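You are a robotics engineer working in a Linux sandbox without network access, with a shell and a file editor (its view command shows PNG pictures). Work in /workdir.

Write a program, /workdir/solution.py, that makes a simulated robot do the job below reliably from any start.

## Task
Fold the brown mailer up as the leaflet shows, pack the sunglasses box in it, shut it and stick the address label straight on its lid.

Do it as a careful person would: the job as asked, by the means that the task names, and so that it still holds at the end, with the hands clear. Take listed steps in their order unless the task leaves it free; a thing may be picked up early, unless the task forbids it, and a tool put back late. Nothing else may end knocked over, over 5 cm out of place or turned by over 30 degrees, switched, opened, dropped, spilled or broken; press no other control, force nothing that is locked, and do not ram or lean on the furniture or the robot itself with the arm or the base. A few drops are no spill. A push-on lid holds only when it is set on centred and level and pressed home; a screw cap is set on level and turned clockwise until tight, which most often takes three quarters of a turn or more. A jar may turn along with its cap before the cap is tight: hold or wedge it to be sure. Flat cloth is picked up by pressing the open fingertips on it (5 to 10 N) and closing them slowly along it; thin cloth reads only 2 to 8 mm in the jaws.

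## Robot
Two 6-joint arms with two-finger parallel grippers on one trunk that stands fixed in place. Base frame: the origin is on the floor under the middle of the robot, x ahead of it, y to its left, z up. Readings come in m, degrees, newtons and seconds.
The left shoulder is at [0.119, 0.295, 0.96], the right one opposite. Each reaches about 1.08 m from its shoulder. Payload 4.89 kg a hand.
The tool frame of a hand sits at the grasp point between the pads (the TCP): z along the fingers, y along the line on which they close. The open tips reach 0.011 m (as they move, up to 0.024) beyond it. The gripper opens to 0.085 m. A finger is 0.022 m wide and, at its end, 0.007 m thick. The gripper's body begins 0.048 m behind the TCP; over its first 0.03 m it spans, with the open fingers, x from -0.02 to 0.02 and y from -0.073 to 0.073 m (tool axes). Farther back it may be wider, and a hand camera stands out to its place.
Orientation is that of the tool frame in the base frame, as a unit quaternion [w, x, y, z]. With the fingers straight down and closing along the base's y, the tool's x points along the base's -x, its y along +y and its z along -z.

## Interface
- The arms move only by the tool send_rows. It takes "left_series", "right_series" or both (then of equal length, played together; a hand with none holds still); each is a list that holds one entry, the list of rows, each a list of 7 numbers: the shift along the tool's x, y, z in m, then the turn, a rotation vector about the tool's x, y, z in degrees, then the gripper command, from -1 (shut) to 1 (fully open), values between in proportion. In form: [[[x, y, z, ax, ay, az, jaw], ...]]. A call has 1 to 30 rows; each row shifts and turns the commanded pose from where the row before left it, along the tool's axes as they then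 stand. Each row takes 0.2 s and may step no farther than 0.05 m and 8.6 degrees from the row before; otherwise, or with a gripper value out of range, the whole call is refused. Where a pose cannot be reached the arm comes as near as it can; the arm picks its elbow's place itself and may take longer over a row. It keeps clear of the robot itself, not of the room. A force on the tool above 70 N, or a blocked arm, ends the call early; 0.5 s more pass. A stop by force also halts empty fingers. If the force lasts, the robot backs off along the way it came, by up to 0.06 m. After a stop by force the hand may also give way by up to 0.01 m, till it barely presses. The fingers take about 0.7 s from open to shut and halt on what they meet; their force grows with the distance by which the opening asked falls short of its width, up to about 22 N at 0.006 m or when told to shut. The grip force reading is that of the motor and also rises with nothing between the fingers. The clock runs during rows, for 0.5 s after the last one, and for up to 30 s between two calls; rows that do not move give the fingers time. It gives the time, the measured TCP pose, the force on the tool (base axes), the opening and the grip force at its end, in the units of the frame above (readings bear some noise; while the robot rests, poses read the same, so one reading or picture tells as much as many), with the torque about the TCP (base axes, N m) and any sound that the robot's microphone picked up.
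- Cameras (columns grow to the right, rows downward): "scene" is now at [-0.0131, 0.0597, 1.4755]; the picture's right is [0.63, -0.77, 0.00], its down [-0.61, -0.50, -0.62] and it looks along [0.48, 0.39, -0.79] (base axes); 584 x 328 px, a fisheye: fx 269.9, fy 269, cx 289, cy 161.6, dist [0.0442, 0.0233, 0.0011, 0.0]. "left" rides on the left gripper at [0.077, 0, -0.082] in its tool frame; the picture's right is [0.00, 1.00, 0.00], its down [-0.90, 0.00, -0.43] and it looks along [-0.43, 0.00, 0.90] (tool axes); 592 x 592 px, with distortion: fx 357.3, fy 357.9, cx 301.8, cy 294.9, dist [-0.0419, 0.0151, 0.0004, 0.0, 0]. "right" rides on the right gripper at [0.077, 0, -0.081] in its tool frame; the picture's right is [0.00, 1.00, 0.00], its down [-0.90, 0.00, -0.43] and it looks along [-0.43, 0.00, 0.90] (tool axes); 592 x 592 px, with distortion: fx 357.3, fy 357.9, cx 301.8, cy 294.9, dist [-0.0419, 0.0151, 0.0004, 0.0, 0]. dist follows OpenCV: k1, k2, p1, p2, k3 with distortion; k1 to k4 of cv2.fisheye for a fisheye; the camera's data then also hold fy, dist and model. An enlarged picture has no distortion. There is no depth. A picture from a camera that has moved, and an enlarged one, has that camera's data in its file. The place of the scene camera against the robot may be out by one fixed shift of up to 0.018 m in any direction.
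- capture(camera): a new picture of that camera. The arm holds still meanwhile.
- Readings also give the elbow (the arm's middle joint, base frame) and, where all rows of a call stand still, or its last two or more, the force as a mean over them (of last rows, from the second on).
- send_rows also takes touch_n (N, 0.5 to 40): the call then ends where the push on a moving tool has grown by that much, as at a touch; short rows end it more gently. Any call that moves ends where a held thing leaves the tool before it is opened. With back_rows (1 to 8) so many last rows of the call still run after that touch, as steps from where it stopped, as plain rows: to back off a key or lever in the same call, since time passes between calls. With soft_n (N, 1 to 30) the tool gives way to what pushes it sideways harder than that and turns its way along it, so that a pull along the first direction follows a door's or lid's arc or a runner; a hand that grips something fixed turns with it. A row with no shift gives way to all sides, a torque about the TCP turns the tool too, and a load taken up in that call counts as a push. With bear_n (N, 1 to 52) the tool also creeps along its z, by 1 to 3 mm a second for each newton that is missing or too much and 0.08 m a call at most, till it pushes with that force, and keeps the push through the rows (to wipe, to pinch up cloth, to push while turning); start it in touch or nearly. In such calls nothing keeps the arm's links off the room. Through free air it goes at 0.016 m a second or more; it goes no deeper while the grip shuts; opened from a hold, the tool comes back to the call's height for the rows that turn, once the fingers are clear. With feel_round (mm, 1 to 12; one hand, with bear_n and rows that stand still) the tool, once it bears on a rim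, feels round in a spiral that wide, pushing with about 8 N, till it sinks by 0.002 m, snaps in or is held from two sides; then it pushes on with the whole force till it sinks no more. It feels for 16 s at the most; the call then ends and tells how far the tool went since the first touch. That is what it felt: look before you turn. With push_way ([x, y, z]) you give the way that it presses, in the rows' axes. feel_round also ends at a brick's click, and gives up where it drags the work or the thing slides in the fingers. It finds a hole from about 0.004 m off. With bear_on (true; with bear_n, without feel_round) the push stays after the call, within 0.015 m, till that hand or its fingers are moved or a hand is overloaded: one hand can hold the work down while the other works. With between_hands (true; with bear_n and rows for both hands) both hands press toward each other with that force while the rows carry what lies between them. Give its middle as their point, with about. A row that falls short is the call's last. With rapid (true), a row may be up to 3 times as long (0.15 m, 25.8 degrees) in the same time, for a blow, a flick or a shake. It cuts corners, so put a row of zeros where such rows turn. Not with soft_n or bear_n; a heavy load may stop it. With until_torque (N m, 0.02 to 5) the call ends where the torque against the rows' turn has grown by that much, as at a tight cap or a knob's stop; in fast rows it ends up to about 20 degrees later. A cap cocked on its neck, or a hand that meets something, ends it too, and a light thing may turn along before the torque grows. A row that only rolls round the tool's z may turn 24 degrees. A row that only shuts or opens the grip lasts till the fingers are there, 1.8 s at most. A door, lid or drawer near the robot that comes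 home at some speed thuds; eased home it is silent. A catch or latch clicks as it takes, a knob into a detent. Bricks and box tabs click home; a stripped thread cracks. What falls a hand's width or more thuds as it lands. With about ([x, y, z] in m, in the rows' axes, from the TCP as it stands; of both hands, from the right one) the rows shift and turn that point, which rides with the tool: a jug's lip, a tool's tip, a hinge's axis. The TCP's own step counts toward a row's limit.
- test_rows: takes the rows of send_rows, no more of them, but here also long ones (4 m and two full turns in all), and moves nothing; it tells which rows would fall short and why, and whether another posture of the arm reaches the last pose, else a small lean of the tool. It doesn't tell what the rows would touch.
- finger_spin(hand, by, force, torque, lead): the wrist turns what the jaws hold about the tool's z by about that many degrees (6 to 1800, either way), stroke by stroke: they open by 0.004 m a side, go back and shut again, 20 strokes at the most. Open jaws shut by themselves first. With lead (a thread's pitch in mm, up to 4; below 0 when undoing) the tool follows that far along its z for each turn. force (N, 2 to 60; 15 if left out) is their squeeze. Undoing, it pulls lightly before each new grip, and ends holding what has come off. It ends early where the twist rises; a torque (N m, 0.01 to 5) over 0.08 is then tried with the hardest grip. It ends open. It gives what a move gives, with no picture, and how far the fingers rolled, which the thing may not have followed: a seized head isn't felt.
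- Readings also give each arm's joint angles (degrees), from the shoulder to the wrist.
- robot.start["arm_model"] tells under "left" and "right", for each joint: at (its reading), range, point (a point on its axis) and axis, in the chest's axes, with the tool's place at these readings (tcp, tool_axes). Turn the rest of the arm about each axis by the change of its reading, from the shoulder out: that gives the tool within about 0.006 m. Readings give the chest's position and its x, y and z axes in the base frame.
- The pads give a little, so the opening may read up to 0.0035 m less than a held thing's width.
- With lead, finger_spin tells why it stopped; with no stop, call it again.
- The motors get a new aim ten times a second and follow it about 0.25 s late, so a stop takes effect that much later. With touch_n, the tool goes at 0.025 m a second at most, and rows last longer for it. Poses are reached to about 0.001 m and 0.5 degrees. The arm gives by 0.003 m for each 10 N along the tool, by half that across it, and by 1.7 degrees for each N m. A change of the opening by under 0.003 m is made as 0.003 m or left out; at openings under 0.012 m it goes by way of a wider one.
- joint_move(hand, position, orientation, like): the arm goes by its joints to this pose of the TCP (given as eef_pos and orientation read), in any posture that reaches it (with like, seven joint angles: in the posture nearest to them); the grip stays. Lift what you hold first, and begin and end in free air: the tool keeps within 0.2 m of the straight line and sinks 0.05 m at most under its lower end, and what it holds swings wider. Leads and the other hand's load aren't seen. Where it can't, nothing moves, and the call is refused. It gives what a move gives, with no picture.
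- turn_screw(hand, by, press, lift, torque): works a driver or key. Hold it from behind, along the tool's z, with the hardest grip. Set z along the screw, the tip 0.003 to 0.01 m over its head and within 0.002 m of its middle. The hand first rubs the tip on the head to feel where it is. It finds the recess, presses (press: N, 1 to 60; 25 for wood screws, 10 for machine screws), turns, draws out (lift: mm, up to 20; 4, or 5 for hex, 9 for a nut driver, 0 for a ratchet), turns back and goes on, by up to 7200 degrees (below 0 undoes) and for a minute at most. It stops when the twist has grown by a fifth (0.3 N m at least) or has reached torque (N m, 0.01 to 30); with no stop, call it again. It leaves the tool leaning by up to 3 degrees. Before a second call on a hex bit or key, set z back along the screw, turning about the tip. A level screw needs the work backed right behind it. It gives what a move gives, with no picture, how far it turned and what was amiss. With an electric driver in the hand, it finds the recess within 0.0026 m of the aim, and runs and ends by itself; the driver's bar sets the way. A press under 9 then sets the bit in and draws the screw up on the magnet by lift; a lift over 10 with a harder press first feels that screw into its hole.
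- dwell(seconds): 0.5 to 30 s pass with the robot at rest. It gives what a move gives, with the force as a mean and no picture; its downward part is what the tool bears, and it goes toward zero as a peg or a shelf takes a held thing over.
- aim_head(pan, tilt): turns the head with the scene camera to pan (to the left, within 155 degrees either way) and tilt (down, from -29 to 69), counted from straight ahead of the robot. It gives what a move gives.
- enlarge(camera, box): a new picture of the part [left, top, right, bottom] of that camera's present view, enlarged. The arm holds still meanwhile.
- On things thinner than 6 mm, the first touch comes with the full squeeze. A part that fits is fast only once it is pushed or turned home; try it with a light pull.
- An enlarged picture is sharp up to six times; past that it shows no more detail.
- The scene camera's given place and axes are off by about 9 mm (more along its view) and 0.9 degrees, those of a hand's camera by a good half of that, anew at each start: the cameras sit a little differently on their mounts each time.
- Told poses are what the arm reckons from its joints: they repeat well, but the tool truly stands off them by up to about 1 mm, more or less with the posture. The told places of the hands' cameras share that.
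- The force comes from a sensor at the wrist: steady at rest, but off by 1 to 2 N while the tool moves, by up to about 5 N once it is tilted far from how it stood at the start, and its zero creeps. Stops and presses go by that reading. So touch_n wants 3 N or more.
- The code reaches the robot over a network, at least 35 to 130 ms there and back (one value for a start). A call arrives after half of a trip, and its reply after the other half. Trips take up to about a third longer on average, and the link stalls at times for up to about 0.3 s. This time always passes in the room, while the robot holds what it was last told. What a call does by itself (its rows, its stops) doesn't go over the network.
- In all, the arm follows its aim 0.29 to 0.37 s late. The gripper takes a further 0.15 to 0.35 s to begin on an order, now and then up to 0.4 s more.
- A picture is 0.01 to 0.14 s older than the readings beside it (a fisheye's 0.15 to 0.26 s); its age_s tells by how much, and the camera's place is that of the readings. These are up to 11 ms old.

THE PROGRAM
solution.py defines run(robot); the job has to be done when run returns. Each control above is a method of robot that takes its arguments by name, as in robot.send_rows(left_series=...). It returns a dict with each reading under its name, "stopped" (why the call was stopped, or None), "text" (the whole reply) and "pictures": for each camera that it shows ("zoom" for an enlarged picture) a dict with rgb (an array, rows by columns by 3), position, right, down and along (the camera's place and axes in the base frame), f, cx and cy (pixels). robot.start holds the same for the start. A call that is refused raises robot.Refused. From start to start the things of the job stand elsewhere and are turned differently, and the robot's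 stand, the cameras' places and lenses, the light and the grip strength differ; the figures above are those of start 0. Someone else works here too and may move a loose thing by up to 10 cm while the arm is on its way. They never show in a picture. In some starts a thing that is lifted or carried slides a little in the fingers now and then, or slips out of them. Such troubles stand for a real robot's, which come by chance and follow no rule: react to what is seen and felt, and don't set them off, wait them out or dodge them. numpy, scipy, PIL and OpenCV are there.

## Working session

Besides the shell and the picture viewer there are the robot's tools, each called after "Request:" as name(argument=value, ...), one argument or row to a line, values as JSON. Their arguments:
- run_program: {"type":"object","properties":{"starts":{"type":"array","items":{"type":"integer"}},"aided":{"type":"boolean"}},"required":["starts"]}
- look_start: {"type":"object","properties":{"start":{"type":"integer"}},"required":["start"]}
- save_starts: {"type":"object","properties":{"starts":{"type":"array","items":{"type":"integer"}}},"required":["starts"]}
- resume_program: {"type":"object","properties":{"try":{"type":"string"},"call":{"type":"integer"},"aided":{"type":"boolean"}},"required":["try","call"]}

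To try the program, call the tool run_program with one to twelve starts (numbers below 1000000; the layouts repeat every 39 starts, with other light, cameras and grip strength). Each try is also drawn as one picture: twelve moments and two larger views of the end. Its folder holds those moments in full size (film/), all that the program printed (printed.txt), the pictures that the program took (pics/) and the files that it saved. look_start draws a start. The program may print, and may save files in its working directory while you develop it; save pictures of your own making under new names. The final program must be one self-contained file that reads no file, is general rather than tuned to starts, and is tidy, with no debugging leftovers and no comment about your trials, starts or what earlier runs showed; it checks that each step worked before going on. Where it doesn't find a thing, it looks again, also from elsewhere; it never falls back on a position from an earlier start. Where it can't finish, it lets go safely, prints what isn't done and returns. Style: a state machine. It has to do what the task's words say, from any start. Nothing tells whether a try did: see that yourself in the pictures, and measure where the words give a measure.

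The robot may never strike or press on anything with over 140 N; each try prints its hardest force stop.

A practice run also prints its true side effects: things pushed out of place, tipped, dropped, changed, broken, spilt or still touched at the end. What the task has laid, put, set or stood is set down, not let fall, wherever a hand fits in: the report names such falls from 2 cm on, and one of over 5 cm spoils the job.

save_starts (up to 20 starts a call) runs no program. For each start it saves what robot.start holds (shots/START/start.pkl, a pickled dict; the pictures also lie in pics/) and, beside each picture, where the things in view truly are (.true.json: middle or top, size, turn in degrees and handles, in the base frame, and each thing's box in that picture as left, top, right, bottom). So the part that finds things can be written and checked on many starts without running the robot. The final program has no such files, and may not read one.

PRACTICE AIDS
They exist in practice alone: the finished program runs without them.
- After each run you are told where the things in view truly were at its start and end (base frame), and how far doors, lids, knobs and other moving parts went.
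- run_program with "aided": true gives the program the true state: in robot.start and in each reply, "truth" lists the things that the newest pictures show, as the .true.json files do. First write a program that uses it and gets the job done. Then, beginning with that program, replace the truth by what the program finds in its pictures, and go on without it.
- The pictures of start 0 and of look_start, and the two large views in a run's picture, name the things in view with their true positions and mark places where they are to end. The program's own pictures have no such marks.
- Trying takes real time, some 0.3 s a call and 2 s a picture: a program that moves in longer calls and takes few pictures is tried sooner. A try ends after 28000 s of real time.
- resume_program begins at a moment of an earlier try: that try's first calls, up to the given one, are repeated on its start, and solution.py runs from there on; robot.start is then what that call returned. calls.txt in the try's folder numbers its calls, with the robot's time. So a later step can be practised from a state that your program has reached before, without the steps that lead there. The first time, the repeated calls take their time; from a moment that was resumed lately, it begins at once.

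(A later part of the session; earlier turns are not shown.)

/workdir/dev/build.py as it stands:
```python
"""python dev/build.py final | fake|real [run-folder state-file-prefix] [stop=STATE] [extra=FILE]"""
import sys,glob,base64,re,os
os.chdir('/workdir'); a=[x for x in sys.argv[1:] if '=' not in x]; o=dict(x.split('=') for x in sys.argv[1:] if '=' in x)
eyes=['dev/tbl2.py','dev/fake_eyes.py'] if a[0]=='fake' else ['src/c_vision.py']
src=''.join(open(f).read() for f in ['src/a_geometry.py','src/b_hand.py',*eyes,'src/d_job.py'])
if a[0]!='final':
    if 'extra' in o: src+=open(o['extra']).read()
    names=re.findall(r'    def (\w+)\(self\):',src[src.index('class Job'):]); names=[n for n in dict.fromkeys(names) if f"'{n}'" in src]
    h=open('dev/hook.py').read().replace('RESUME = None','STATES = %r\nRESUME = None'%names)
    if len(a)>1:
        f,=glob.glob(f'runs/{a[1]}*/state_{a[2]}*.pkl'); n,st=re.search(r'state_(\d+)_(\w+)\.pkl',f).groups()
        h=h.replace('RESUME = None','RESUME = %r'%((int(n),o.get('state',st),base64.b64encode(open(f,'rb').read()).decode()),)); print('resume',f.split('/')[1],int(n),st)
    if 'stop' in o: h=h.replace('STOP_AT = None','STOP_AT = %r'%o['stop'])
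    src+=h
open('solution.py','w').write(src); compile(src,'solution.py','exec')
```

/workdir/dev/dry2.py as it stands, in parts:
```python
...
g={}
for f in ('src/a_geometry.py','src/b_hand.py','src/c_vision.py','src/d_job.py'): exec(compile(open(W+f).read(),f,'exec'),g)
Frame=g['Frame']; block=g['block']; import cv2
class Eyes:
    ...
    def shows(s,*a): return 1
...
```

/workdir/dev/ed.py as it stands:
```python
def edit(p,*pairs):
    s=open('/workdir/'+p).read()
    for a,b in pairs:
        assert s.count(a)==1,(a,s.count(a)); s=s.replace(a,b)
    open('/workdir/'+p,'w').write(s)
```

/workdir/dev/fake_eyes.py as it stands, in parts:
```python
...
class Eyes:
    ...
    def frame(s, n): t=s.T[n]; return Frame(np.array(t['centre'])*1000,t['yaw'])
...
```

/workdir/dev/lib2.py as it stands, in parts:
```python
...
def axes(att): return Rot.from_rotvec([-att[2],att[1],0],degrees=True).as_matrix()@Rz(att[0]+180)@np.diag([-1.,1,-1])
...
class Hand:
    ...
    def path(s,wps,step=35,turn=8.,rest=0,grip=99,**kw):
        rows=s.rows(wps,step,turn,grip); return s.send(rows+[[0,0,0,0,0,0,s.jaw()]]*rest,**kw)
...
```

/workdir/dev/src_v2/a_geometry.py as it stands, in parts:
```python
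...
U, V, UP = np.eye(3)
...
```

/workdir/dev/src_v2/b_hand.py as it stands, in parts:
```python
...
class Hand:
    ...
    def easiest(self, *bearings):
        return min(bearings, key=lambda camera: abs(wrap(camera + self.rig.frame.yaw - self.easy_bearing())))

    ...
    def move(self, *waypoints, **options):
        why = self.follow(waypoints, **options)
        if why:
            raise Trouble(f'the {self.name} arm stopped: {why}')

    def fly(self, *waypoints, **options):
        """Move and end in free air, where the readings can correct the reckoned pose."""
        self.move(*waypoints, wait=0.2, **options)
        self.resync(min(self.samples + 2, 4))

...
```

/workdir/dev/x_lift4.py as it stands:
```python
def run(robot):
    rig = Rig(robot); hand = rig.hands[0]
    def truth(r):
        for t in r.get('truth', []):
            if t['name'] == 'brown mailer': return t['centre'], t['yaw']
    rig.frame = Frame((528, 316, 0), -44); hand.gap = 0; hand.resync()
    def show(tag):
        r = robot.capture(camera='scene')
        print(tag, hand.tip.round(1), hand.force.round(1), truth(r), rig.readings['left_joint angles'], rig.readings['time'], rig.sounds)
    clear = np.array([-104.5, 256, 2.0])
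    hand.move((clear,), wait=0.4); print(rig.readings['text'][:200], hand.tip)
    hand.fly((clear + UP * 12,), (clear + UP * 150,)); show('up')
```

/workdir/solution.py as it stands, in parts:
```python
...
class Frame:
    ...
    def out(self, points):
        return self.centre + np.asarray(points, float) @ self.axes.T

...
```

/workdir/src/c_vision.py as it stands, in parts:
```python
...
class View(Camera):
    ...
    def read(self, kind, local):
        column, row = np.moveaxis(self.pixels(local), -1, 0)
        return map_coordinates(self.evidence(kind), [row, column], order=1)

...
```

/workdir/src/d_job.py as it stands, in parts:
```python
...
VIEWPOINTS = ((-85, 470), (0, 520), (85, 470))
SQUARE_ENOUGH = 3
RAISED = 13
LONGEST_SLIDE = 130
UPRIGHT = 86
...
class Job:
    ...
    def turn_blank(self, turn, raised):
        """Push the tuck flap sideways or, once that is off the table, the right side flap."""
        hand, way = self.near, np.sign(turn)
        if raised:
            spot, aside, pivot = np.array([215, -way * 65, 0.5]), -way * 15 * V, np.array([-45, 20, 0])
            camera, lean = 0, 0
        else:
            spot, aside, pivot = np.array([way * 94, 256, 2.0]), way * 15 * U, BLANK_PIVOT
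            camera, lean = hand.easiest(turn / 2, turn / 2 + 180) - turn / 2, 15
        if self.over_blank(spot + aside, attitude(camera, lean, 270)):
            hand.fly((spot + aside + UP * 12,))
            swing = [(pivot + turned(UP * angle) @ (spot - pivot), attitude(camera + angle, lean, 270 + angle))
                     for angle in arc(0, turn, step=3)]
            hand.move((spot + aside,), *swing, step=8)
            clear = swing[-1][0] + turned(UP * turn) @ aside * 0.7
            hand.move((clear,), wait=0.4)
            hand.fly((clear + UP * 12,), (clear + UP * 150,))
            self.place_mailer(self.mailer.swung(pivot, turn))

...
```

Request:
resume_program(
  try="077_start55017",
  call=38,
  aided=true,
)

```text
start 55017: the program ran to its end; ended at 70 s after 15 calls; force stops 0; side effects: none; picture: runs/086_start55017/film.png
truly, at the start (base frame, m): brown mailer middle [0.634, 0.308, 0.741], turned -26.0 degrees; sunglasses box middle [0.79, 0.082, 0.758], turned -60.0 degrees; brown mailer inside top [0.635, 0.312, 0.743], turned -26.0 degrees; address label middle [0.907, 0.358, 0.815], turned -13.0 degrees; brown mailer left wall top middle [0.486, 0.381, 0.741], turned to 0.0 degrees (shut 90.0, open 0.0); brown mailer left inner wall middle [0.455, 0.396, 0.741], turned to 0.0 degrees (shut 90.0, open 0.0); brown mailer left outer wall middle [0.517, 0.366, 0.741], turned to -0.0 degrees (shut 90.0, open 0.0); brown mailer right front ear middle [0.703, 0.174, 0.741], turned to -0.0 degrees (shut 90.0, open 0.0); brown mailer left back ear middle [0.565, 0.442, 0.741], turned to 0.0 degrees (shut 90.0, open 0.0); brown mailer front wall middle [0.593, 0.227, 0.741], turned to 0.0 degrees (shut 90.0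, open 0.0); brown mailer left front ear middle [0.485, 0.282, 0.741], turned to -0.0 degrees (shut 90.0, open 0.0); brown mailer left lid wing middle [0.615, 0.518, 0.741], turned to 0.0 degrees (shut 90.0, open 0.0); brown mailer back wall middle [0.674, 0.389, 0.741], turned to -0.0 degrees (shut 90.0, open 0.0); brow pad middle [0.354, 0.556, 0.754], turned -45.0 degrees; ear grip middle [0.403, 0.605, 0.764], turned -45.0 degrees; side shield middle [0.455, 0.657, 0.772], turned -45.0 degrees
truly, at the end (base frame, m): brown mailer middle [0.528, 0.316, 0.742], turned -44.0 degrees; sunglasses box middle [0.79, 0.082, 0.758], turned -60.0 degrees; brown mailer inside top [0.531, 0.319, 0.743], turned -44.0 degrees; address label middle [0.907, 0.358, 0.815], turned -13.0 degrees; brown mailer back wall middle [0.592, 0.381, 0.742], turned to -0.0 degrees (shut 90.0, open 0.0); brown mailer front wall middle [0.466, 0.251, 0.742], turned to 0.0 degrees (shut 90.0, open 0.0); brown mailer left outer wall middle [0.435, 0.406, 0.742], turned to 0.0 degrees (shut 90.0, open 0.0); brown mailer right outer wall middle [0.622, 0.226, 0.742], turned to 0.0 degrees (shut 90.0, open 0.0); brown mailer left back ear middle [0.503, 0.464, 0.742], turned to 0.0 degrees (shut 90.0, open 0.0); brown mailer right back ear middle [0.678, 0.296, 0.742], turned to 0.0 degrees (shut 90.0, open 0.0); brown mailer lid middle [0.653, 0.445, 0.741], turned to 0.0 degrees (shut 90.0, open 0.0); brown mailer left wall top middle [0.41, 0.431, 0.742], turned to 0.0 degrees (shut 90.0, open 0.0); brown mailer right wall top middle [0.647, 0.201, 0.742], turned to 0.0 degrees (shut 90.0, open 0.0); brown mailer left front ear middle [0.379, 0.336, 0.742], turned to 0.0 degrees (shut 90.0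, open 0.0); brown mailer right front ear middle [0.554, 0.168, 0.742], turned to 0.0 degrees (shut 90.0, open 0.0); brown mailer left lid wing middle [0.574, 0.522, 0.742], turned to 0.0 degrees (shut 90.0, open 0.0)
truly, parts that move: brown mailer left wall top turns from 90 (shut) to 0 (open) degrees: 0 at the start, 0 to 0 on the way, 0 at the end; brown mailer left inner wall turns from 90 (shut) to 0 (open) degrees: 0 at the start, 0 to 0 on the way, 0 at the end; brown mailer left outer wall turns from 90 (shut) to 0 (open) degrees: -0 at the start, -0 to -0 on the way, 0 at the end; brown mailer right front ear turns from 90 (shut) to 0 (open) degrees: -0 at the start, -0 to -0 on the way, 0 at the end; brown mailer left back ear turns from 90 (shut) to 0 (open) degrees: 0 at the start, 0 to 0 on the way, 0 at the end; brown mailer front wall turns from 90 (shut) to 0 (open) degrees: 0 at the start, 0 to 0 on the way, 0 at the end; brown mailer left front ear turns from 90 (shut) to 0 (open) degrees: -0 at the start, -0 to -0 on the way, 0 at the end; brown mailer left lid wing turns from 90 (shut) to 0 (open) degrees: 0 at the start, 0 to 0 on the way, 0 at the end
start [-92.7 256.5   1.1] [-2.7 -0.1  2.8] ([0.528, 0.316, 0.742], -44.0) [-24.5, 33.3, 0.0, 117.0, 164.1, 95.5, -70.2] 57.5 []
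clear [-100.9  256.2    1.2] [-0.1  0.   0.4] ([0.528, 0.316, 0.742], -44.0) [-25.4, 32.9, 0.0, 118.0, 164.8, 95.0, -71.1] 58.6 []
up [-101.9  255.5  151. ] [-0.4  0.  -0.2] ([0.528, 0.316, 0.742], -44.0) [-25.5, 15.6, 0.0, 113.1, 142.6, 95.1, -71.2] 63.7 []
over [ -1.   34.3 198.8] [-0.3  0.3 -0.4] ([0.528, 0.316, 0.742], -44.0) [-0.8, 1.4, 0.0, 120.5, 132.5, 100.4, -46.9] 66.6 []
lower [-0.2 35.2 99.2] [-0.3  0.3 -0.1] ([0.528, 0.316, 0.742], -44.0) [-0.9, 12.1, 0.0, 127.2, 149.9, 100.4, -46.9] 68.2 []
low [ 0.2 35.2 24.7] [-0.4  0.6 -0.1] ([0.528, 0.316, 0.742], -44.0) [-0.8, 22.8, 0.0, 129.8, 163.3, 100.4, -46.9] 70.0 []
```

```bash
cd /workdir && python - <<'E'
s=open('dev/x_lift4.py').read()
a=s.index("    clear = np.array")
s=s[:a]+"""    clear = np.array([-104.5, 256, 2.0])
    hand.move((None,), wait=0.4); print(rig.sounds, hand.force)
    hand.move((clear,), wait=0.4); print(rig.sounds, hand.force)
    hand.fly((clear + UP * 12,), (clear + UP * 150,)); show('up')
"""
open('dev/x_lift7.py','w').write(s)
E
cat src/a_geometry.py src/b_hand.py dev/x_lift7.py > solution.py
```

```text
(no output)
```

Request:
resume_program(
  try="077_start55017",
  call=38,
  aided=true,
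)

```text
start 55017: the program ran to its end; ended at 62 s after 4 calls; force stops 0; side effects: po mailer on the floor; picture: runs/087_start55017/film.png
truly, at the start (base frame, m): brown mailer middle [0.634, 0.308, 0.741], turned -26.0 degrees; sunglasses box middle [0.79, 0.082, 0.758], turned -60.0 degrees; brown mailer inside top [0.635, 0.312, 0.743], turned -26.0 degrees; address label middle [0.907, 0.358, 0.815], turned -13.0 degrees; brown mailer left wall top middle [0.486, 0.381, 0.741], turned to 0.0 degrees (shut 90.0, open 0.0); brown mailer left inner wall middle [0.455, 0.396, 0.741], turned to 0.0 degrees (shut 90.0, open 0.0); brown mailer left outer wall middle [0.517, 0.366, 0.741], turned to -0.0 degrees (shut 90.0, open 0.0); brown mailer right front ear middle [0.703, 0.174, 0.741], turned to -0.0 degrees (shut 90.0, open 0.0); brown mailer left back ear middle [0.565, 0.442, 0.741], turned to 0.0 degrees (shut 90.0, open 0.0); brown mailer front wall middle [0.593, 0.227, 0.741], turned to 0.0 degrees (shut 90.0, open 0.0); brown mailer left front ear middle [0.485, 0.282, 0.741], turned to -0.0 degrees (shut 90.0, open 0.0); brown mailer left lid wing middle [0.615, 0.518, 0.741], turned to 0.0 degrees (shut 90.0, open 0.0); brown mailer back wall middle [0.674, 0.389, 0.741], turned to -0.0 degrees (shut 90.0, open 0.0); brow pad middle [0.354, 0.556, 0.754], turned -45.0 degrees; ear grip middle [0.403, 0.605, 0.764], turned -45.0 degrees; side shield middle [0.455, 0.657, 0.772], turned -45.0 degrees
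truly, at the end (base frame, m): brown mailer middle [-0.327, -0.635, 0.002], turned -82.0 degrees; sunglasses box middle [0.79, 0.082, 0.758], turned -60.0 degrees; brown mailer inside top [-0.323, -0.635, 0.003], turned -82.0 degrees; address label middle [0.907, 0.358, 0.815], turned -13.0 degrees; left sport temple middle [0.507, 0.717, 0.816], turned -45.0 degrees; side shield middle [0.455, 0.657, 0.772], turned -45.0 degrees; ear grip middle [0.403, 0.605, 0.764], turned -45.0 degrees; right sport temple middle [0.454, 0.77, 0.816], turned -45.0 degrees; side shield middle [0.394, 0.718, 0.772], turned -45.0 degrees; brow pad middle [0.354, 0.556, 0.754], turned -45.0 degrees; mailer leaflet middle [0.91, 0.693, 0.873], turned -45.0 degrees; ear grip middle [0.342, 0.666, 0.764], turned -45.0 degrees; label feeder middle [0.915, 0.39, 0.777], turned -13.0 degrees; brow pad middle [0.293, 0.617, 0.754], turned -45.0 degrees; glazing cradle middle [0.284, 0.809, 0.759], turned -45.0 degrees
truly, parts that move: brown mailer left wall top turns from 90 (shut) to 0 (open) degrees: 0 at the start, 0 to 0 on the way, 0 at the end; brown mailer left inner wall turns from 90 (shut) to 0 (open) degrees: 0 at the start, 0 to 0 on the way, 0 at the end; brown mailer left outer wall turns from 90 (shut) to 0 (open) degrees: -0 at the start, -0 to -0 on the way, 0 at the end; brown mailer right front ear turns from 90 (shut) to 0 (open) degrees: -0 at the start, -0 to -0 on the way, -0 at the end; brown mailer left back ear turns from 90 (shut) to 0 (open) degrees: 0 at the start, 0 to 0 on the way, 0 at the end; brown mailer front wall turns from 90 (shut) to 0 (open) degrees: 0 at the start, 0 to 0 on the way, 0 at the end; brown mailer left front ear turns from 90 (shut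) to 0 (open) degrees: -0 at the start, -0 to -0 on the way, -0 at the end; brown mailer left lid wing turns from 90 (shut) to 0 (open) degrees: 0 at the start, 0 to 0 on the way, 0 at the end
[] [-2.27226965 -0.52610898  3.2       ]
['thud'] [ 0.15127239  0.56313113 -0.2       ]
up [-105.2  256.   150.8] [-0.3  0.5 -0.7] ([-0.327, -0.635, 0.002], -82.0) [-25.8, 15.4, 0.0, 113.3, 142.7, 95.0, -71.5] 62.3 ['thud']
```

```bash
cd /workdir; python - <<'E'
s=open('dev/x_lift4.py').read()
a=s.index("    clear = np.array")
s=s[:a]+"""    clear = np.array([-104.5, 256, 2.0])
    pose = hand.pose.copy(); pose[0] -= rig.frame.yaw; pose[1:] = pose[1:] @ rig.frame.axes[:2, :2]; print(pose)
    hand.move((None, pose + (8, 0, 0))); print(rig.sounds, hand.force)
    for k in range(8):
        hand.move((clear,), wait=0.4); print(rig.sounds, end='')
        hand.move(((-92.5 + k * .5, 256, 2),), step=8)
    hand.fly((clear,), (clear + UP * 150,)); show('up')
"""
open('dev/x_lift8.py','w').write(s)
E
cat src/a_geometry.py src/b_hand.py dev/x_lift8.py > solution.py
```

```text
(no output)
```

Request:
resume_program(
  try="077_start55017",
  call=38,
  aided=true,
)

```text
start 55017: the program ran to its end; ended at 82 s after 19 calls; force stops 0; side effects: none; picture: runs/088_start55017/film.png
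truly, at the start (base frame, m): brown mailer middle [0.634, 0.308, 0.741], turned -26.0 degrees; sunglasses box middle [0.79, 0.082, 0.758], turned -60.0 degrees; brown mailer inside top [0.635, 0.312, 0.743], turned -26.0 degrees; address label middle [0.907, 0.358, 0.815], turned -13.0 degrees; brown mailer left wall top middle [0.486, 0.381, 0.741], turned to 0.0 degrees (shut 90.0, open 0.0); brown mailer left inner wall middle [0.455, 0.396, 0.741], turned to 0.0 degrees (shut 90.0, open 0.0); brown mailer left outer wall middle [0.517, 0.366, 0.741], turned to -0.0 degrees (shut 90.0, open 0.0); brown mailer right front ear middle [0.703, 0.174, 0.741], turned to -0.0 degrees (shut 90.0, open 0.0); brown mailer left back ear middle [0.565, 0.442, 0.741], turned to 0.0 degrees (shut 90.0, open 0.0); brown mailer front wall middle [0.593, 0.227, 0.741], turned to 0.0 degrees (shut 90.0, open 0.0); brown mailer left front ear middle [0.485, 0.282, 0.741], turned to -0.0 degrees (shut 90.0, open 0.0); brown mailer left lid wing middle [0.615, 0.518, 0.741], turned to 0.0 degrees (shut 90.0, open 0.0); brown mailer back wall middle [0.674, 0.389, 0.741], turned to -0.0 degrees (shut 90.0, open 0.0); brow pad middle [0.354, 0.556, 0.754], turned -45.0 degrees; ear grip middle [0.403, 0.605, 0.764], turned -45.0 degrees; side shield middle [0.455, 0.657, 0.772], turned -45.0 degrees
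truly, at the end (base frame, m): brown mailer middle [0.529, 0.315, 0.742], turned -45.0 degrees; sunglasses box middle [0.79, 0.082, 0.758], turned -60.0 degrees; brown mailer inside top [0.532, 0.318, 0.743], turned -45.0 degrees; address label middle [0.907, 0.358, 0.815], turned -13.0 degrees; brown mailer left lid wing middle [0.577, 0.521, 0.742], turned to 0.0 degrees (shut 90.0, open 0.0); brown mailer tuck flap middle [0.715, 0.503, 0.741], turned to 0.0 degrees (shut 90.0, open 0.0); brown mailer lid middle [0.655, 0.443, 0.741], turned to 0.0 degrees (shut 90.0, open 0.0); left sport temple middle [0.507, 0.717, 0.816], turned -45.0 degrees; brown mailer left back ear middle [0.506, 0.464, 0.742], turned to 0.0 degrees (shut 90.0, open 0.0); side shield middle [0.455, 0.657, 0.772], turned -45.0 degrees; brown mailer back wall middle [0.593, 0.38, 0.742], turned to -0.0 degrees (shut 90.0, open 0.0); ear grip middle [0.403, 0.605, 0.764], turned -45.0 degrees; right sport temple middle [0.454, 0.77, 0.816], turned -45.0 degrees; brown mailer right lid wing middle [0.734, 0.366, 0.742], turned to 0.0 degrees (shut 90.0, open 0.0); brown mailer left outer wall middle [0.437, 0.407, 0.742], turned to 0.0 degrees (shut 90.0, open 0.0); brown mailer left wall top middle [0.412, 0.431, 0.742], turned to 0.0 degrees (shut 90.0, open 0.0)
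truly, parts that move: brown mailer left wall top turns from 90 (shut) to 0 (open) degrees: 0 at the start, 0 to 0 on the way, 0 at the end; brown mailer left inner wall turns from 90 (shut) to 0 (open) degrees: 0 at the start, 0 to 0 on the way, 0 at the end; brown mailer left outer wall turns from 90 (shut) to 0 (open) degrees: -0 at the start, -0 to -0 on the way, 0 at the end; brown mailer right front ear turns from 90 (shut) to 0 (open) degrees: -0 at the start, -0 to -0 on the way, -0 at the end; brown mailer left back ear turns from 90 (shut) to 0 (open) degrees: 0 at the start, 0 to 0 on the way, 0 at the end; brown mailer front wall turns from 90 (shut) to 0 (open) degrees: 0 at the start, 0 to 0 on the way, 0 at the end; brown mailer left front ear turns from 90 (shut) to 0 (open) degrees: -0 at the start, -0 to -0 on the way, -0 at the end; brown mailer left lid wing turns from 90 (shut) to 0 (open) degrees: 0 at the start, 0 to 0 on the way, 0 at the end
[ 1.78938042e+02  1.27718419e-01 -1.47671848e+01]
[] [-1.90272717  0.38681947  3.1       ]
[][][][][][][][]up [-104.8  256.1  151.1] [-0.5  0.2 -0.6] ([0.529, 0.315, 0.742], -45.0) [-25.9, 15.4, 0.0, 113.5, 143.1, 94.7, -63.7] 81.5 []
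```

```bash
cd /workdir && python - <<'E'
import sys; sys.path.insert(0,'dev')
from ed import edit
edit('src/d_job.py',
('''"""Push the tuck flap sideways or, once that is off the table, the right side flap."""''',
 '''"""With a finger's corner, push the tuck flap sideways or, once that is off the table, the right side flap."""'''),
("            camera, lean = 0, 0\n","            camera, lean = ASKEW, 0\n"),
("np.array([way * 94, 256, 2.0])","np.array([way * 95, 256, 2.0])"),
("hand.easiest(turn / 2, turn / 2 + 180) - turn / 2, 15","hand.easiest(turn / 2, turn / 2 + 180) - turn / 2 + ASKEW, 15"),
("SQUARE_ENOUGH = 3\n","SQUARE_ENOUGH = 3\nASKEW = 8\n"))
E
sed -n '/def turn_blank/,/place_mailer/p' src/d_job.py; cat dev/dry2.py | head -70; awk 'length>126' src/*.py
```

```text
    def turn_blank(self, turn, raised):
        """With a finger's corner, push the tuck flap sideways or, once that is off the table, the right side flap."""
        hand, way = self.near, np.sign(turn)
        if raised:
            spot, aside, pivot = np.array([215, -way * 65, 0.5]), -way * 15 * V, np.array([-45, 20, 0])
            camera, lean = ASKEW, 0
        else:
            spot, aside, pivot = np.array([way * 95, 256, 2.0]), way * 15 * U, BLANK_PIVOT
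            camera, lean = hand.easiest(turn / 2, turn / 2 + 180) - turn / 2 + ASKEW, 15
        if self.over_blank(spot + aside, attitude(camera, lean, 270)):
            hand.fly((spot + aside + UP * 12,))
            swing = [(pivot + turned(UP * angle) @ (spot - pivot), attitude(camera + angle, lean, 270 + angle))
                     for angle in arc(0, turn, step=3)]
            hand.move((spot + aside,), *swing, step=8)
            clear = swing[-1][0] + turned(UP * turn) @ aside * 0.7
            hand.move((clear,), wait=0.4)
            hand.fly((clear + UP * 12,), (clear + UP * 150,))
            self.place_mailer(self.mailer.swung(pivot, turn))
"""offline dry run of src/: python dev/dry2.py [layouts]"""
import sys,os,pickle,numpy as np
sys.path.insert(0,'/workdir/dev'); import card; from dry import body,dbox; from kin import Arm; from layouts import tb,truth
from scipy.spatial.transform import Rotation as Rot
from scipy.spatial.distance import cdist
W='/workdir/'
g={}
for f in ('src/a_geometry.py','src/b_hand.py','src/c_vision.py','src/d_job.py'): exec(compile(open(W+f).read(),f,'exec'),g)
Frame=g['Frame']; block=g['block']; import cv2
class Eyes:
    def __init__(s,rig): s.rig=rig; s.T={t['name']:Frame(np.array(t['centre'])*1000,t['yaw']) for t in rig.readings['truth'] if 'yaw' in t and 'centre' in t}
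    def around(s,*a,**k): return []
    def find_blank(s): return s.T['brown mailer']
    def calibrate(s,v,f): return f
    def bench(s,v,f): return s.rig.robot.T.moved(747,-166)
    def find_box(s,*a): return s.rig.robot.job.box or s.T['sunglasses box']
    def find_feeder(s,*a): return s.T['address label']
    def mailer(s,f,folds,d=(),*a): return f,{**folds,**({k:85 for k in d} if ('wing',1) in d and ('wing',-1) in d else {})}
    def box(s,f): return f
    feeder=box
    def posed(s,name,kind,solids,place,axes,*a,**k): return place,axes
    def shows(s,*a): return 1
class FreeMap(g['FreeMap']):
    def __init__(F,bench,views,known):
        F.bench=bench; T=bench.moved(-747,166); c=np.zeros((200,240),np.uint8)
        for P in (T.out(block((-500,-135,0),(30,420,1))[0,0]),T.out(block((0,290,0),(900,600,1))[0,0])): cv2.fillPoly(c,[F.cell_of(P).astype(np.int32)],1)
        F.cells=c==0
g['Eyes']=Eyes; g['FreeMap']=FreeMap
KEY={'front':'fw','back':'bw','lid':'lid','tuck':'tuck'}
for s_,k in((-1,'l'),(1,'r')):
    for a,b in(('front ear','fe'),('back ear','be'),('outer','ow'),('top','wt'),('inner','iw'),('wing','wing')): KEY[a,s_]=k+b
SKIP={'lift_back':'all','raise_back':'bw lid tuck Nwing Fwing','raise_front':'fw','fold_ears':'Sbe Sfe Swing','raise_side':'Sow Swt Siw','roll_side':'Sow Swt Siw Sbe Sfe','crease_tuck':'tuck','fold_wing':'Swing','shut':'lid tuck lwing rwing','align':'all','rub_label':'lid'}
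class Dry:
    class Refused(Exception): pass
    def __init__(s,n):
        s.start=dict(pickle.load(open(f'{W}shots/{n}/start.pkl','rb'))); o,y=tb[n]; s.T=Frame(o*1000,y); s.start['truth']=list(truth(n).values())
        s.pose={}; s.g={}; s.B={}
        for h in('left','right'):
            w,x,y,z=s.start[h+'_orientation']; s.pose[h]=np.array(s.start[h+'_eef_pos']),Rot.from_quat([x,y,z,w]).as_matrix(); s.g[h]=85; s.B[h]=body(h,*s.pose[h],85)
        s.n=s.t=0; s.out=[]; s.A=None
    def reply(s,stopped=None):
        r=dict(stopped=stopped,text='heard: click, click',time=s.t)
        for h,(p,R) in s.pose.items():
            x,y,z,w=Rot.from_matrix(R).as_quat(); r.update({h+'_eef_pos':p,h+'_orientation':[w,x,y,z],h+'_gripper_width':(53.7 if abs(s.g[h]-51)<.1 and s.state in('pack','pick_box') else max(s.g[h],3))/1000,h+'_ft_force':[0,0,14*any(x.pinning for x in s.job.rig.hands if x.name==h)],h+'_finger_force':5})
        return r
    def send_rows(s,**kw):
        s.n+=1; worst={}; stop=None; J=s.job
        def note(k,v,lim):
            if v<lim: worst[k]=min(v,worst.get(k,1e9))
        h='left' if 'left_series' in kw else 'right'; rows=kw[h+'_series'][0]; assert len(rows)<=30
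        A={KEY[k]:v for k,v in J.folds.items()}; lr=lambda k:'l' if k<0 else 'r'
        skip=SKIP.get(s.state,'').replace('S',lr(J.side)).replace('N','l').replace('F','r').split()
        P=[(n,card.points(n,A)) for n in card.PAN if n not in skip and not(n=='base' or n[1:] in('ow','wt','iw') and abs(A.get(n[0]+'ow',0))<5)]
        cp=np.vstack([p for n,p in P]); cn=sum([[n]*len(p) for n,p in P],[]); M=J.mailer; c,Mr=M.centre,M.axes
        held=J.near.carrying and J.pinch is not None and h==J.near.name
        if held and not s.held: p,R=s.pose[h]; s.held=(R.T@(c-p*1000),R.T@Mr)
        if not held: s.held=None
        z0=None
        for r in rows:
            s.t+=.2; p,R=s.pose[h]; assert np.linalg.norm(r[:3])<=.05 and np.linalg.norm(r[3:6])<=8.6,(s.state,r)
            same=not any(abs(x)>1e-9 for x in r[:6]) and abs((r[6]+1)*42.5-s.g[h])<.01
            p,R=p+R@r[:3],R@Rot.from_rotvec(r[3:6],degrees=True).as_matrix(); s.g[h]=(r[6]+1)*42.5; s.pose[h]=p,R
            if same: continue
            s.B[h]=X,k,Q=body(h,p,R,s.g[h])
            for nm,lim in(('w1',8),('reach',8),('elbow',3),('shoulder',4),('roll',5),('wrist',15)): note(nm,Q[nm],lim)
            Y=s.B['left' if h=='right' else 'right'][0]
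            note('arms',(cdist(X[:,:3],Y[:,:3])-X[:,3:]-Y[:,3]).min(),30)
            note('slab',dbox(np.vstack([X[:k],X[k+14:-3]]),(-200,-520,0),(170,520,800)),40)
            note('self',(cdist(X[:k,:3],X[k:k+26,:3])-X[k:k+26,3]).min(),25)
            T=np.c_[s.T.into(X[:,:3]),X[:,3]]; OB=[('board',(-500,-135,0),(30,200,12),5),('brow',(-400,-80,0),(24,-60,21),5),('grips',(-400,-12,0),(8,12,40),5),('shields',(-400,58,0),(6,88,53),8),('temples',(-200,120,0),(10,190,145),15),('wall',(735,-2000,-700),(900,900,2000),20)]
```

```bash
cd /workdir && python - <<'E'
s=open('dev/dry2.py').read()
s=s.replace("    def shows(s,*a): return 1\n","""    def shows(s,*a): return 1
    def hanging_label(s,place,axes,names):
        s.k=getattr(s,'k',0)+1
        if s.k==1: raise g['Lost']('dry')
        return place,axes
""")
open('dev/dry2.py','w').write(s)
E
tail -25 dev/dry2.py; (timeout 550 python dev/dry2.py $(seq 0 2 38) > /tmp/d0.txt 2>&1 &  timeout 550 python dev/dry2.py $(seq 1 2 38) > /tmp/d1.txt 2>&1; wait); cat /tmp/d0.txt /tmp/d1.txt | grep -c .; cat /tmp/d0.txt /tmp/d1.txt | grep -i "align\|turn_blank\|stick_label\|inspect\|Error\|Trace" | cut -c1-170 | head -70
```

```text
                Pw=cp@Mr.T+c
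                for part,(dd,j) in card.clear((Pw-p*1000)@R,s.g[h]).items():
                    if not(J.pinch is not None and h==J.near.name or s.where().startswith(('take_hold','let_go'))) or cn[j]!='fw': note(part+'/'+cn[j],dd,1 if part in('pad','back') else 5)
                note('arm/card',(cdist(Pw[::3],X[k:,:3])-X[k:,3]).min(),15)
            if 'touch_n' in kw and s.where().startswith(('shove','hold_down','slide','lift_back','roll')) and r is rows[-3]: stop='force changed by'; break
        s.t+=.6
        if worst: s.out.append((s.where()+h[0],worst))
        return s.reply(stop)
    def where(s):
        f=sys._getframe(1)
        while 'd_job' not in f.f_code.co_filename: f=f.f_back
        return '%s:%d'%(f.f_code.co_name,f.f_lineno)+('<'+s.state[:7] if f.f_code.co_name!=s.state else '')+' '
res={}
for n in map(int,sys.argv[1:] or (2,31,8,4,3,22,35,11,17,27)):
    d=Dry(n); d.held=None; d.job=J=g['Job'](d); d.state='survey'; moves=[]
    tb_,sb=J.turn_blank,J.slide_blank
    J.turn_blank=lambda t,r:(moves.append('%.0f'%t),tb_(t,r)); J.slide_blank=lambda p,r:(moves.append(str(J.bench.into(p)[:2].round())),sb(p,r))
    while d.state!='done':
        if d.state not in g['STAGING'].values(): J.step=d.state
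        try: d.state=getattr(J,d.state)()
        except g['Trouble'] as e: print(n,d.state,e); break
    print(n,'calls',d.n,'time %.0f'%d.t,' '.join(moves),'grasp',J.grasp)
    for k,w in d.out:
        for a,v in w.items(): e=res.setdefault(k,{}).setdefault(a,{}); e[n]=min(v,e.get(n,1e9))
for k,w in sorted(res.items(),key=lambda k:int(k[0].split(':')[1].split('<')[0].split()[0])): print(k,'; '.join('%s %.0f(%s)'%(a,min(e.values()),','.join(map(str,sorted(e,key=e.get)[:2]))+'+'*(len(e)>2)) for a,e in w.items()))
267
stick_label:928 l pad/lid 1(36,38+)
stick_label:928 r pad/lid 1(18,4+)
stick_label:931 l pad/lid -1(22,34+)
stick_label:931 r pad/lid -1(18,28+)
turn_blank:362<align r temples 11(15)
turn_blank:365<align l feeder 6(9)
turn_blank:365<align r temples 11(15)
stick_label:924 r self 21(15); link/fw 3(15)
stick_label:925 r self 24(15)
stick_label:928 r pad/lid 1(3,23+)
stick_label:928 l pad/lid 1(13,27+)
stick_label:931 l pad/lid -1(17,13+)
stick_label:931 r pad/lid 0(3,23+)
```

```bash
cd /workdir && ls runs/060_start184/state_* | tail -4; n=$(ls runs/060_start184/state_*stick_label.pkl | sed 's/.*state_\([0-9]*\)_.*/\1/'); python dev/build.py real 060_start184 ${n}_stick
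```

```text
runs/060_start184/state_330_shut.pkl
runs/060_start184/state_355_peel_label.pkl
runs/060_start184/state_373_stick_label.pkl
runs/060_start184/state_390_rub_label.pkl
resume 060_start184 373 stick_label
```

Request:
resume_program(
  try="060_start184",
  call=373,
  aided=true,
)

```text
start 184: the program ran to its end; ended at 800 s after 45 calls; force stops 0; side effects: none; picture: runs/089_start184/film.png
truly, at the start (base frame, m): brown mailer middle [0.597, -0.265, 0.741], turned -59.0 degrees; sunglasses box middle [0.586, -0.533, 0.758], turned -132.0 degrees; brown mailer inside top [0.601, -0.263, 0.743], turned -59.0 degrees; address label middle [0.73, -0.564, 0.815], turned -88.0 degrees; brown mailer left inner wall middle [0.494, -0.095, 0.741], turned to 0.0 degrees (shut 90.0, open 0.0); brown mailer left wall top middle [0.512, -0.124, 0.741], turned to 0.0 degrees (shut 90.0, open 0.0); brown mailer left outer wall middle [0.53, -0.154, 0.741], turned to -0.0 degrees (shut 90.0, open 0.0); brown mailer left front ear middle [0.458, -0.207, 0.741], turned to -0.0 degrees (shut 90.0, open 0.0); brown mailer left back ear middle [0.611, -0.115, 0.741], turned to 0.0 degrees (shut 90.0, open 0.0); brow pad middle [0.543, 0.093, 0.754], turned -90.0 degrees; ear grip middle [0.613, 0.093, 0.764], turned -90.0 degrees; brown mailer left lid wing middle [0.694, -0.077, 0.741], turned to 0.0 degrees (shut 90.0, open 0.0); brow pad middle [0.543, 0.179, 0.754], turned -90.0 degrees; brown mailer front wall middle [0.52, -0.312, 0.741], turned to 0.0 degrees (shut 90.0, open 0.0); brown mailer right front ear middle [0.584, -0.415, 0.741], turned to -0.0 degrees (shut 90.0, open 0.0); brown mailer back wall middle [0.675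, -0.218, 0.741], turned to -0.0 degrees (shut 90.0, open 0.0)
truly, at the end (base frame, m): brown mailer middle [0.609, -0.21, 0.741], turned -69.0 degrees; brown mailer inside top [0.613, -0.209, 0.743], turned -69.0 degrees; address label middle [0.615, -0.225, 0.804], turned -70.0 degrees; brown mailer lid middle [0.61, -0.21, 0.802], turned to 91.5 degrees (shut 90.0, open 0.0); brown mailer right wall top middle [0.643, -0.299, 0.805], turned to 87.2 degrees (shut 90.0, open 0.0); brown mailer front wall middle [0.554, -0.231, 0.773], turned to 89.4 degrees (shut 90.0, open 0.0); brown mailer left wall top middle [0.575, -0.121, 0.805], turned to 84.8 degrees (shut 90.0, open 0.0); brown mailer tuck flap middle [0.557, -0.23, 0.772], turned to 88.1 degrees (shut 90.0, open 0.0); brown mailer right lid wing middle [0.641, -0.29, 0.779], turned to 92.6 degrees (shut 90.0, open 0.0); brown mailer right front ear middle [0.612, -0.311, 0.772], turned to 89.5 degrees (shut 90.0, open 0.0); brown mailer right inner wall middle [0.642, -0.296, 0.774], turned to 92.2 degrees (shut 90.0, open 0.0); brown mailer right outer wall middle [0.644, -0.302, 0.773], turned to 89.6 degrees (shut 90.0, open 0.0); brown mailer left lid wing middle [0.579, -0.129, 0.779], turned to 91.7 degrees (shut 90.0, open 0.0); brown mailer left front ear middle [0.544, -0.133, 0.772], turned to 89.5 degrees (shut 90.0, open 0.0); brown mailer back wall middle [0.664, -0.189, 0.773], turned to 90.8 degrees (shut 90.0, open 0.0); brown mailer left inner wall middle [0.576, -0.125, 0.774], turned to 94.5 degrees (shut 90.0, open 0.0)
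truly, parts that move: brown mailer left inner wall turns from 90 (shut) to 0 (open) degrees: 0 at the start, 0 to 109.5 on the way, 94.5 at the end; brown mailer left wall top turns from 90 (shut) to 0 (open) degrees: 0 at the start, -0.3 to 91.2 on the way, 84.8 at the end; brown mailer left outer wall turns from 90 (shut) to 0 (open) degrees: -0 at the start, -0 to 90.4 on the way, 89.6 at the end; brown mailer left front ear turns from 90 (shut) to 0 (open) degrees: -0 at the start, -1.5 to 157.9 on the way, 89.5 at the end; brown mailer left back ear turns from 90 (shut) to 0 (open) degrees: 0 at the start, -74.2 to 155 on the way, 89.5 at the end; brown mailer left lid wing turns from 90 (shut) to 0 (open) degrees: 0 at the start, 0 to 156.5 on the way, 91.7 at the end; brown mailer front wall turns from 90 (shut) to 0 (open) degrees: 0 at the start, -1.3 to 135 on the way, 89.4 at the end; brown mailer right front ear turns from 90 (shut) to 0 (open) degrees: -0 at the start, -1.5 to 159.8 on the way, 89.5 at the end
373 stick_label; 389 rub_label; The label lies 1.0 degrees from straight.
The mailer is folded, packed, shut and labelled.
```

```bash
cd /workdir && python dev/build.py final && cp solution.py dev/final_v3.py && rm -rf dev/src_v3 && cp -r src dev/src_v3 && md5sum solution.py && python -m pyflakes solution.py 2>&1 | head; diff dev/final_v2.py solution.py; python - <<'E'
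import numpy as np
r=np.random.default_rng(14); out=[]
while len(out)<12:
    n=int(r.integers(100000,999999))
    if n%39 not in [o%39 for o in out]: out.append(n)
print(out,[n%39 for n in out])
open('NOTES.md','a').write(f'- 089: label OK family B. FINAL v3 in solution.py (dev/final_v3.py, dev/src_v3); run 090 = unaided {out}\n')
E
```

```text
aab65449a76c19420282907dc1c10da2  solution.py
python3.13: No module named pyflakes
436a437
>     'grey': lambda light, warm, green: [(warm + 0.6) / 0.1, (-0.22 - warm) / 0.1, (light + 0.75) / 0.2],
669a671,679
>     def camera(self, name):
>         """A camera as it now stands."""
>         camera = self.cameras[name]
>         if name in self.mounts:
>             hand, place, turn = self.mounts[name]
>             position, axes = hand.measured()
>             camera.position, camera.axes = position + axes @ place, axes @ turn
>         return camera
> 
674,678c684
<             camera = self.cameras[name]
<             if name in self.mounts:
<                 hand, place, turn = self.mounts[name]
<                 position, axes = hand.measured()
<                 camera.position, camera.axes = position + axes @ place, axes @ turn
---
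>             camera = self.camera(name)
874c880
<     def posed(self, name, kind, solids, place, axes, spreads, sideways=(0,), names=CAMERAS):
---
>     def posed(self, name, kind, solids, place, axes, spreads, sideways=(0,), names=CAMERAS, enough=PASSABLE):
888c894
<         if share < PASSABLE:
---
>         if share < enough:
891a898,903
>     def hanging_label(self, place, axes, names):
>         """The same for the label, which shows its shaded back, partly in front of pale things, and is lost edge-on."""
>         ways = {name: self.camera(name).position - place for name in names}
>         facing = [name for name, way in ways.items() if abs(way @ axes[:, 2]) > 0.25 * length(way)]
>         return self.posed('label', 'grey', LABEL, place, axes, (6, 6, 2, 3, 1, 6), names=facing, enough=0.35)
> 
962a975
> ASKEW = 8
1246c1259
<         """Push the tuck flap sideways or, once that is off the table, the right side flap."""
---
>         """With a finger's corner, push the tuck flap sideways or, once that is off the table, the right side flap."""
1250c1263
<             camera, lean = 0, 0
---
>             camera, lean = ASKEW, 0
1252,1253c1265,1266
<             spot, aside, pivot = np.array([way * 94, 256, 2.0]), way * 15 * U, BLANK_PIVOT
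<             camera, lean = hand.easiest(turn / 2, turn / 2 + 180) - turn / 2, 15
---
>             spot, aside, pivot = np.array([way * 95, 256, 2.0]), way * 15 * U, BLANK_PIVOT
>             camera, lean = hand.easiest(turn / 2, turn / 2 + 180) - turn / 2 + ASKEW, 15
1259,1260c1272,1274
<             clear = swing[-1][0] + turned(UP * turn) @ aside / 2
<             hand.fly((clear,), (clear + UP * 150,))
---
>             clear = swing[-1][0] + turned(UP * turn) @ aside * 0.7
>             hand.move((clear,), wait=0.4)
>             hand.fly((clear + UP * 12,), (clear + UP * 150,))
1722c1736
<         if self.folds['lid'] < 84:
---
>         if self.folds['lid'] < 75:
1784a1799,1813
>     def inspect_label(self):
>         """Hold the label up over the mailer; tell how far its middle hangs beside and below the fingertips, and its slant."""
>         hand, self.rig.frame = self.near, self.mailer
>         for v in (50, -15):
>             self.hover(hand, ((LABEL_PLACE[0] + PINCH_SIDEWAYS, v, 205), label_pose(90, *self.grasp)), anywhere=True)
>             tip, hanging = self.mailer.out(hand.tip), self.mailer.axes @ np.c_[U, -UP, V]
>             expected = tip + hanging @ (-PINCH_SIDEWAYS, 26 + 11 * sind(self.grasp[0]), 0)
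>             try:
>                 place, axes = self.eyes.hanging_label(expected, hanging, (self.far.name, 'scene'))
>                 return *((place - tip) @ axes)[:2], bearing(axes[:, 0] @ hanging)
>             except Lost as lost:
>                 print(f'{lost}; looking again')
>         self.load = None
>         raise Trouble('the label is not in the hand')
> 
1788,1798c1817
<         self.rig.frame = self.mailer
<         self.hover(hand, ((LABEL_PLACE[0] + PINCH_SIDEWAYS, 50, 205), label_pose(90, *self.grasp)), anywhere=True)
<         tip, hanging = self.mailer.out(hand.tip), self.mailer.axes @ np.c_[U, -UP, V]
<         place = tip + hanging @ (-PINCH_SIDEWAYS, 26 + 11 * sind(skew), 0)
<         try:
<             place, axes = self.eyes.posed('label', 'pale', LABEL, place, hanging, (6, 6, 2, 3, 1, 6),
<                                           names=(self.far.name, 'scene'))
<         except Lost:
<             self.load = None
<             raise
<         (sideways, down, _), slant = (place - tip) @ axes, bearing(axes[:, 0] @ hanging)
---
>         sideways, down, slant = self.inspect_label()
[235245, 847884, 688005, 179808, 732464, 413284, 874106, 404447, 677185, 165974, 184063, 744682] [36, 24, 6, 18, 5, 1, 38, 17, 28, 29, 22, 16]
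```

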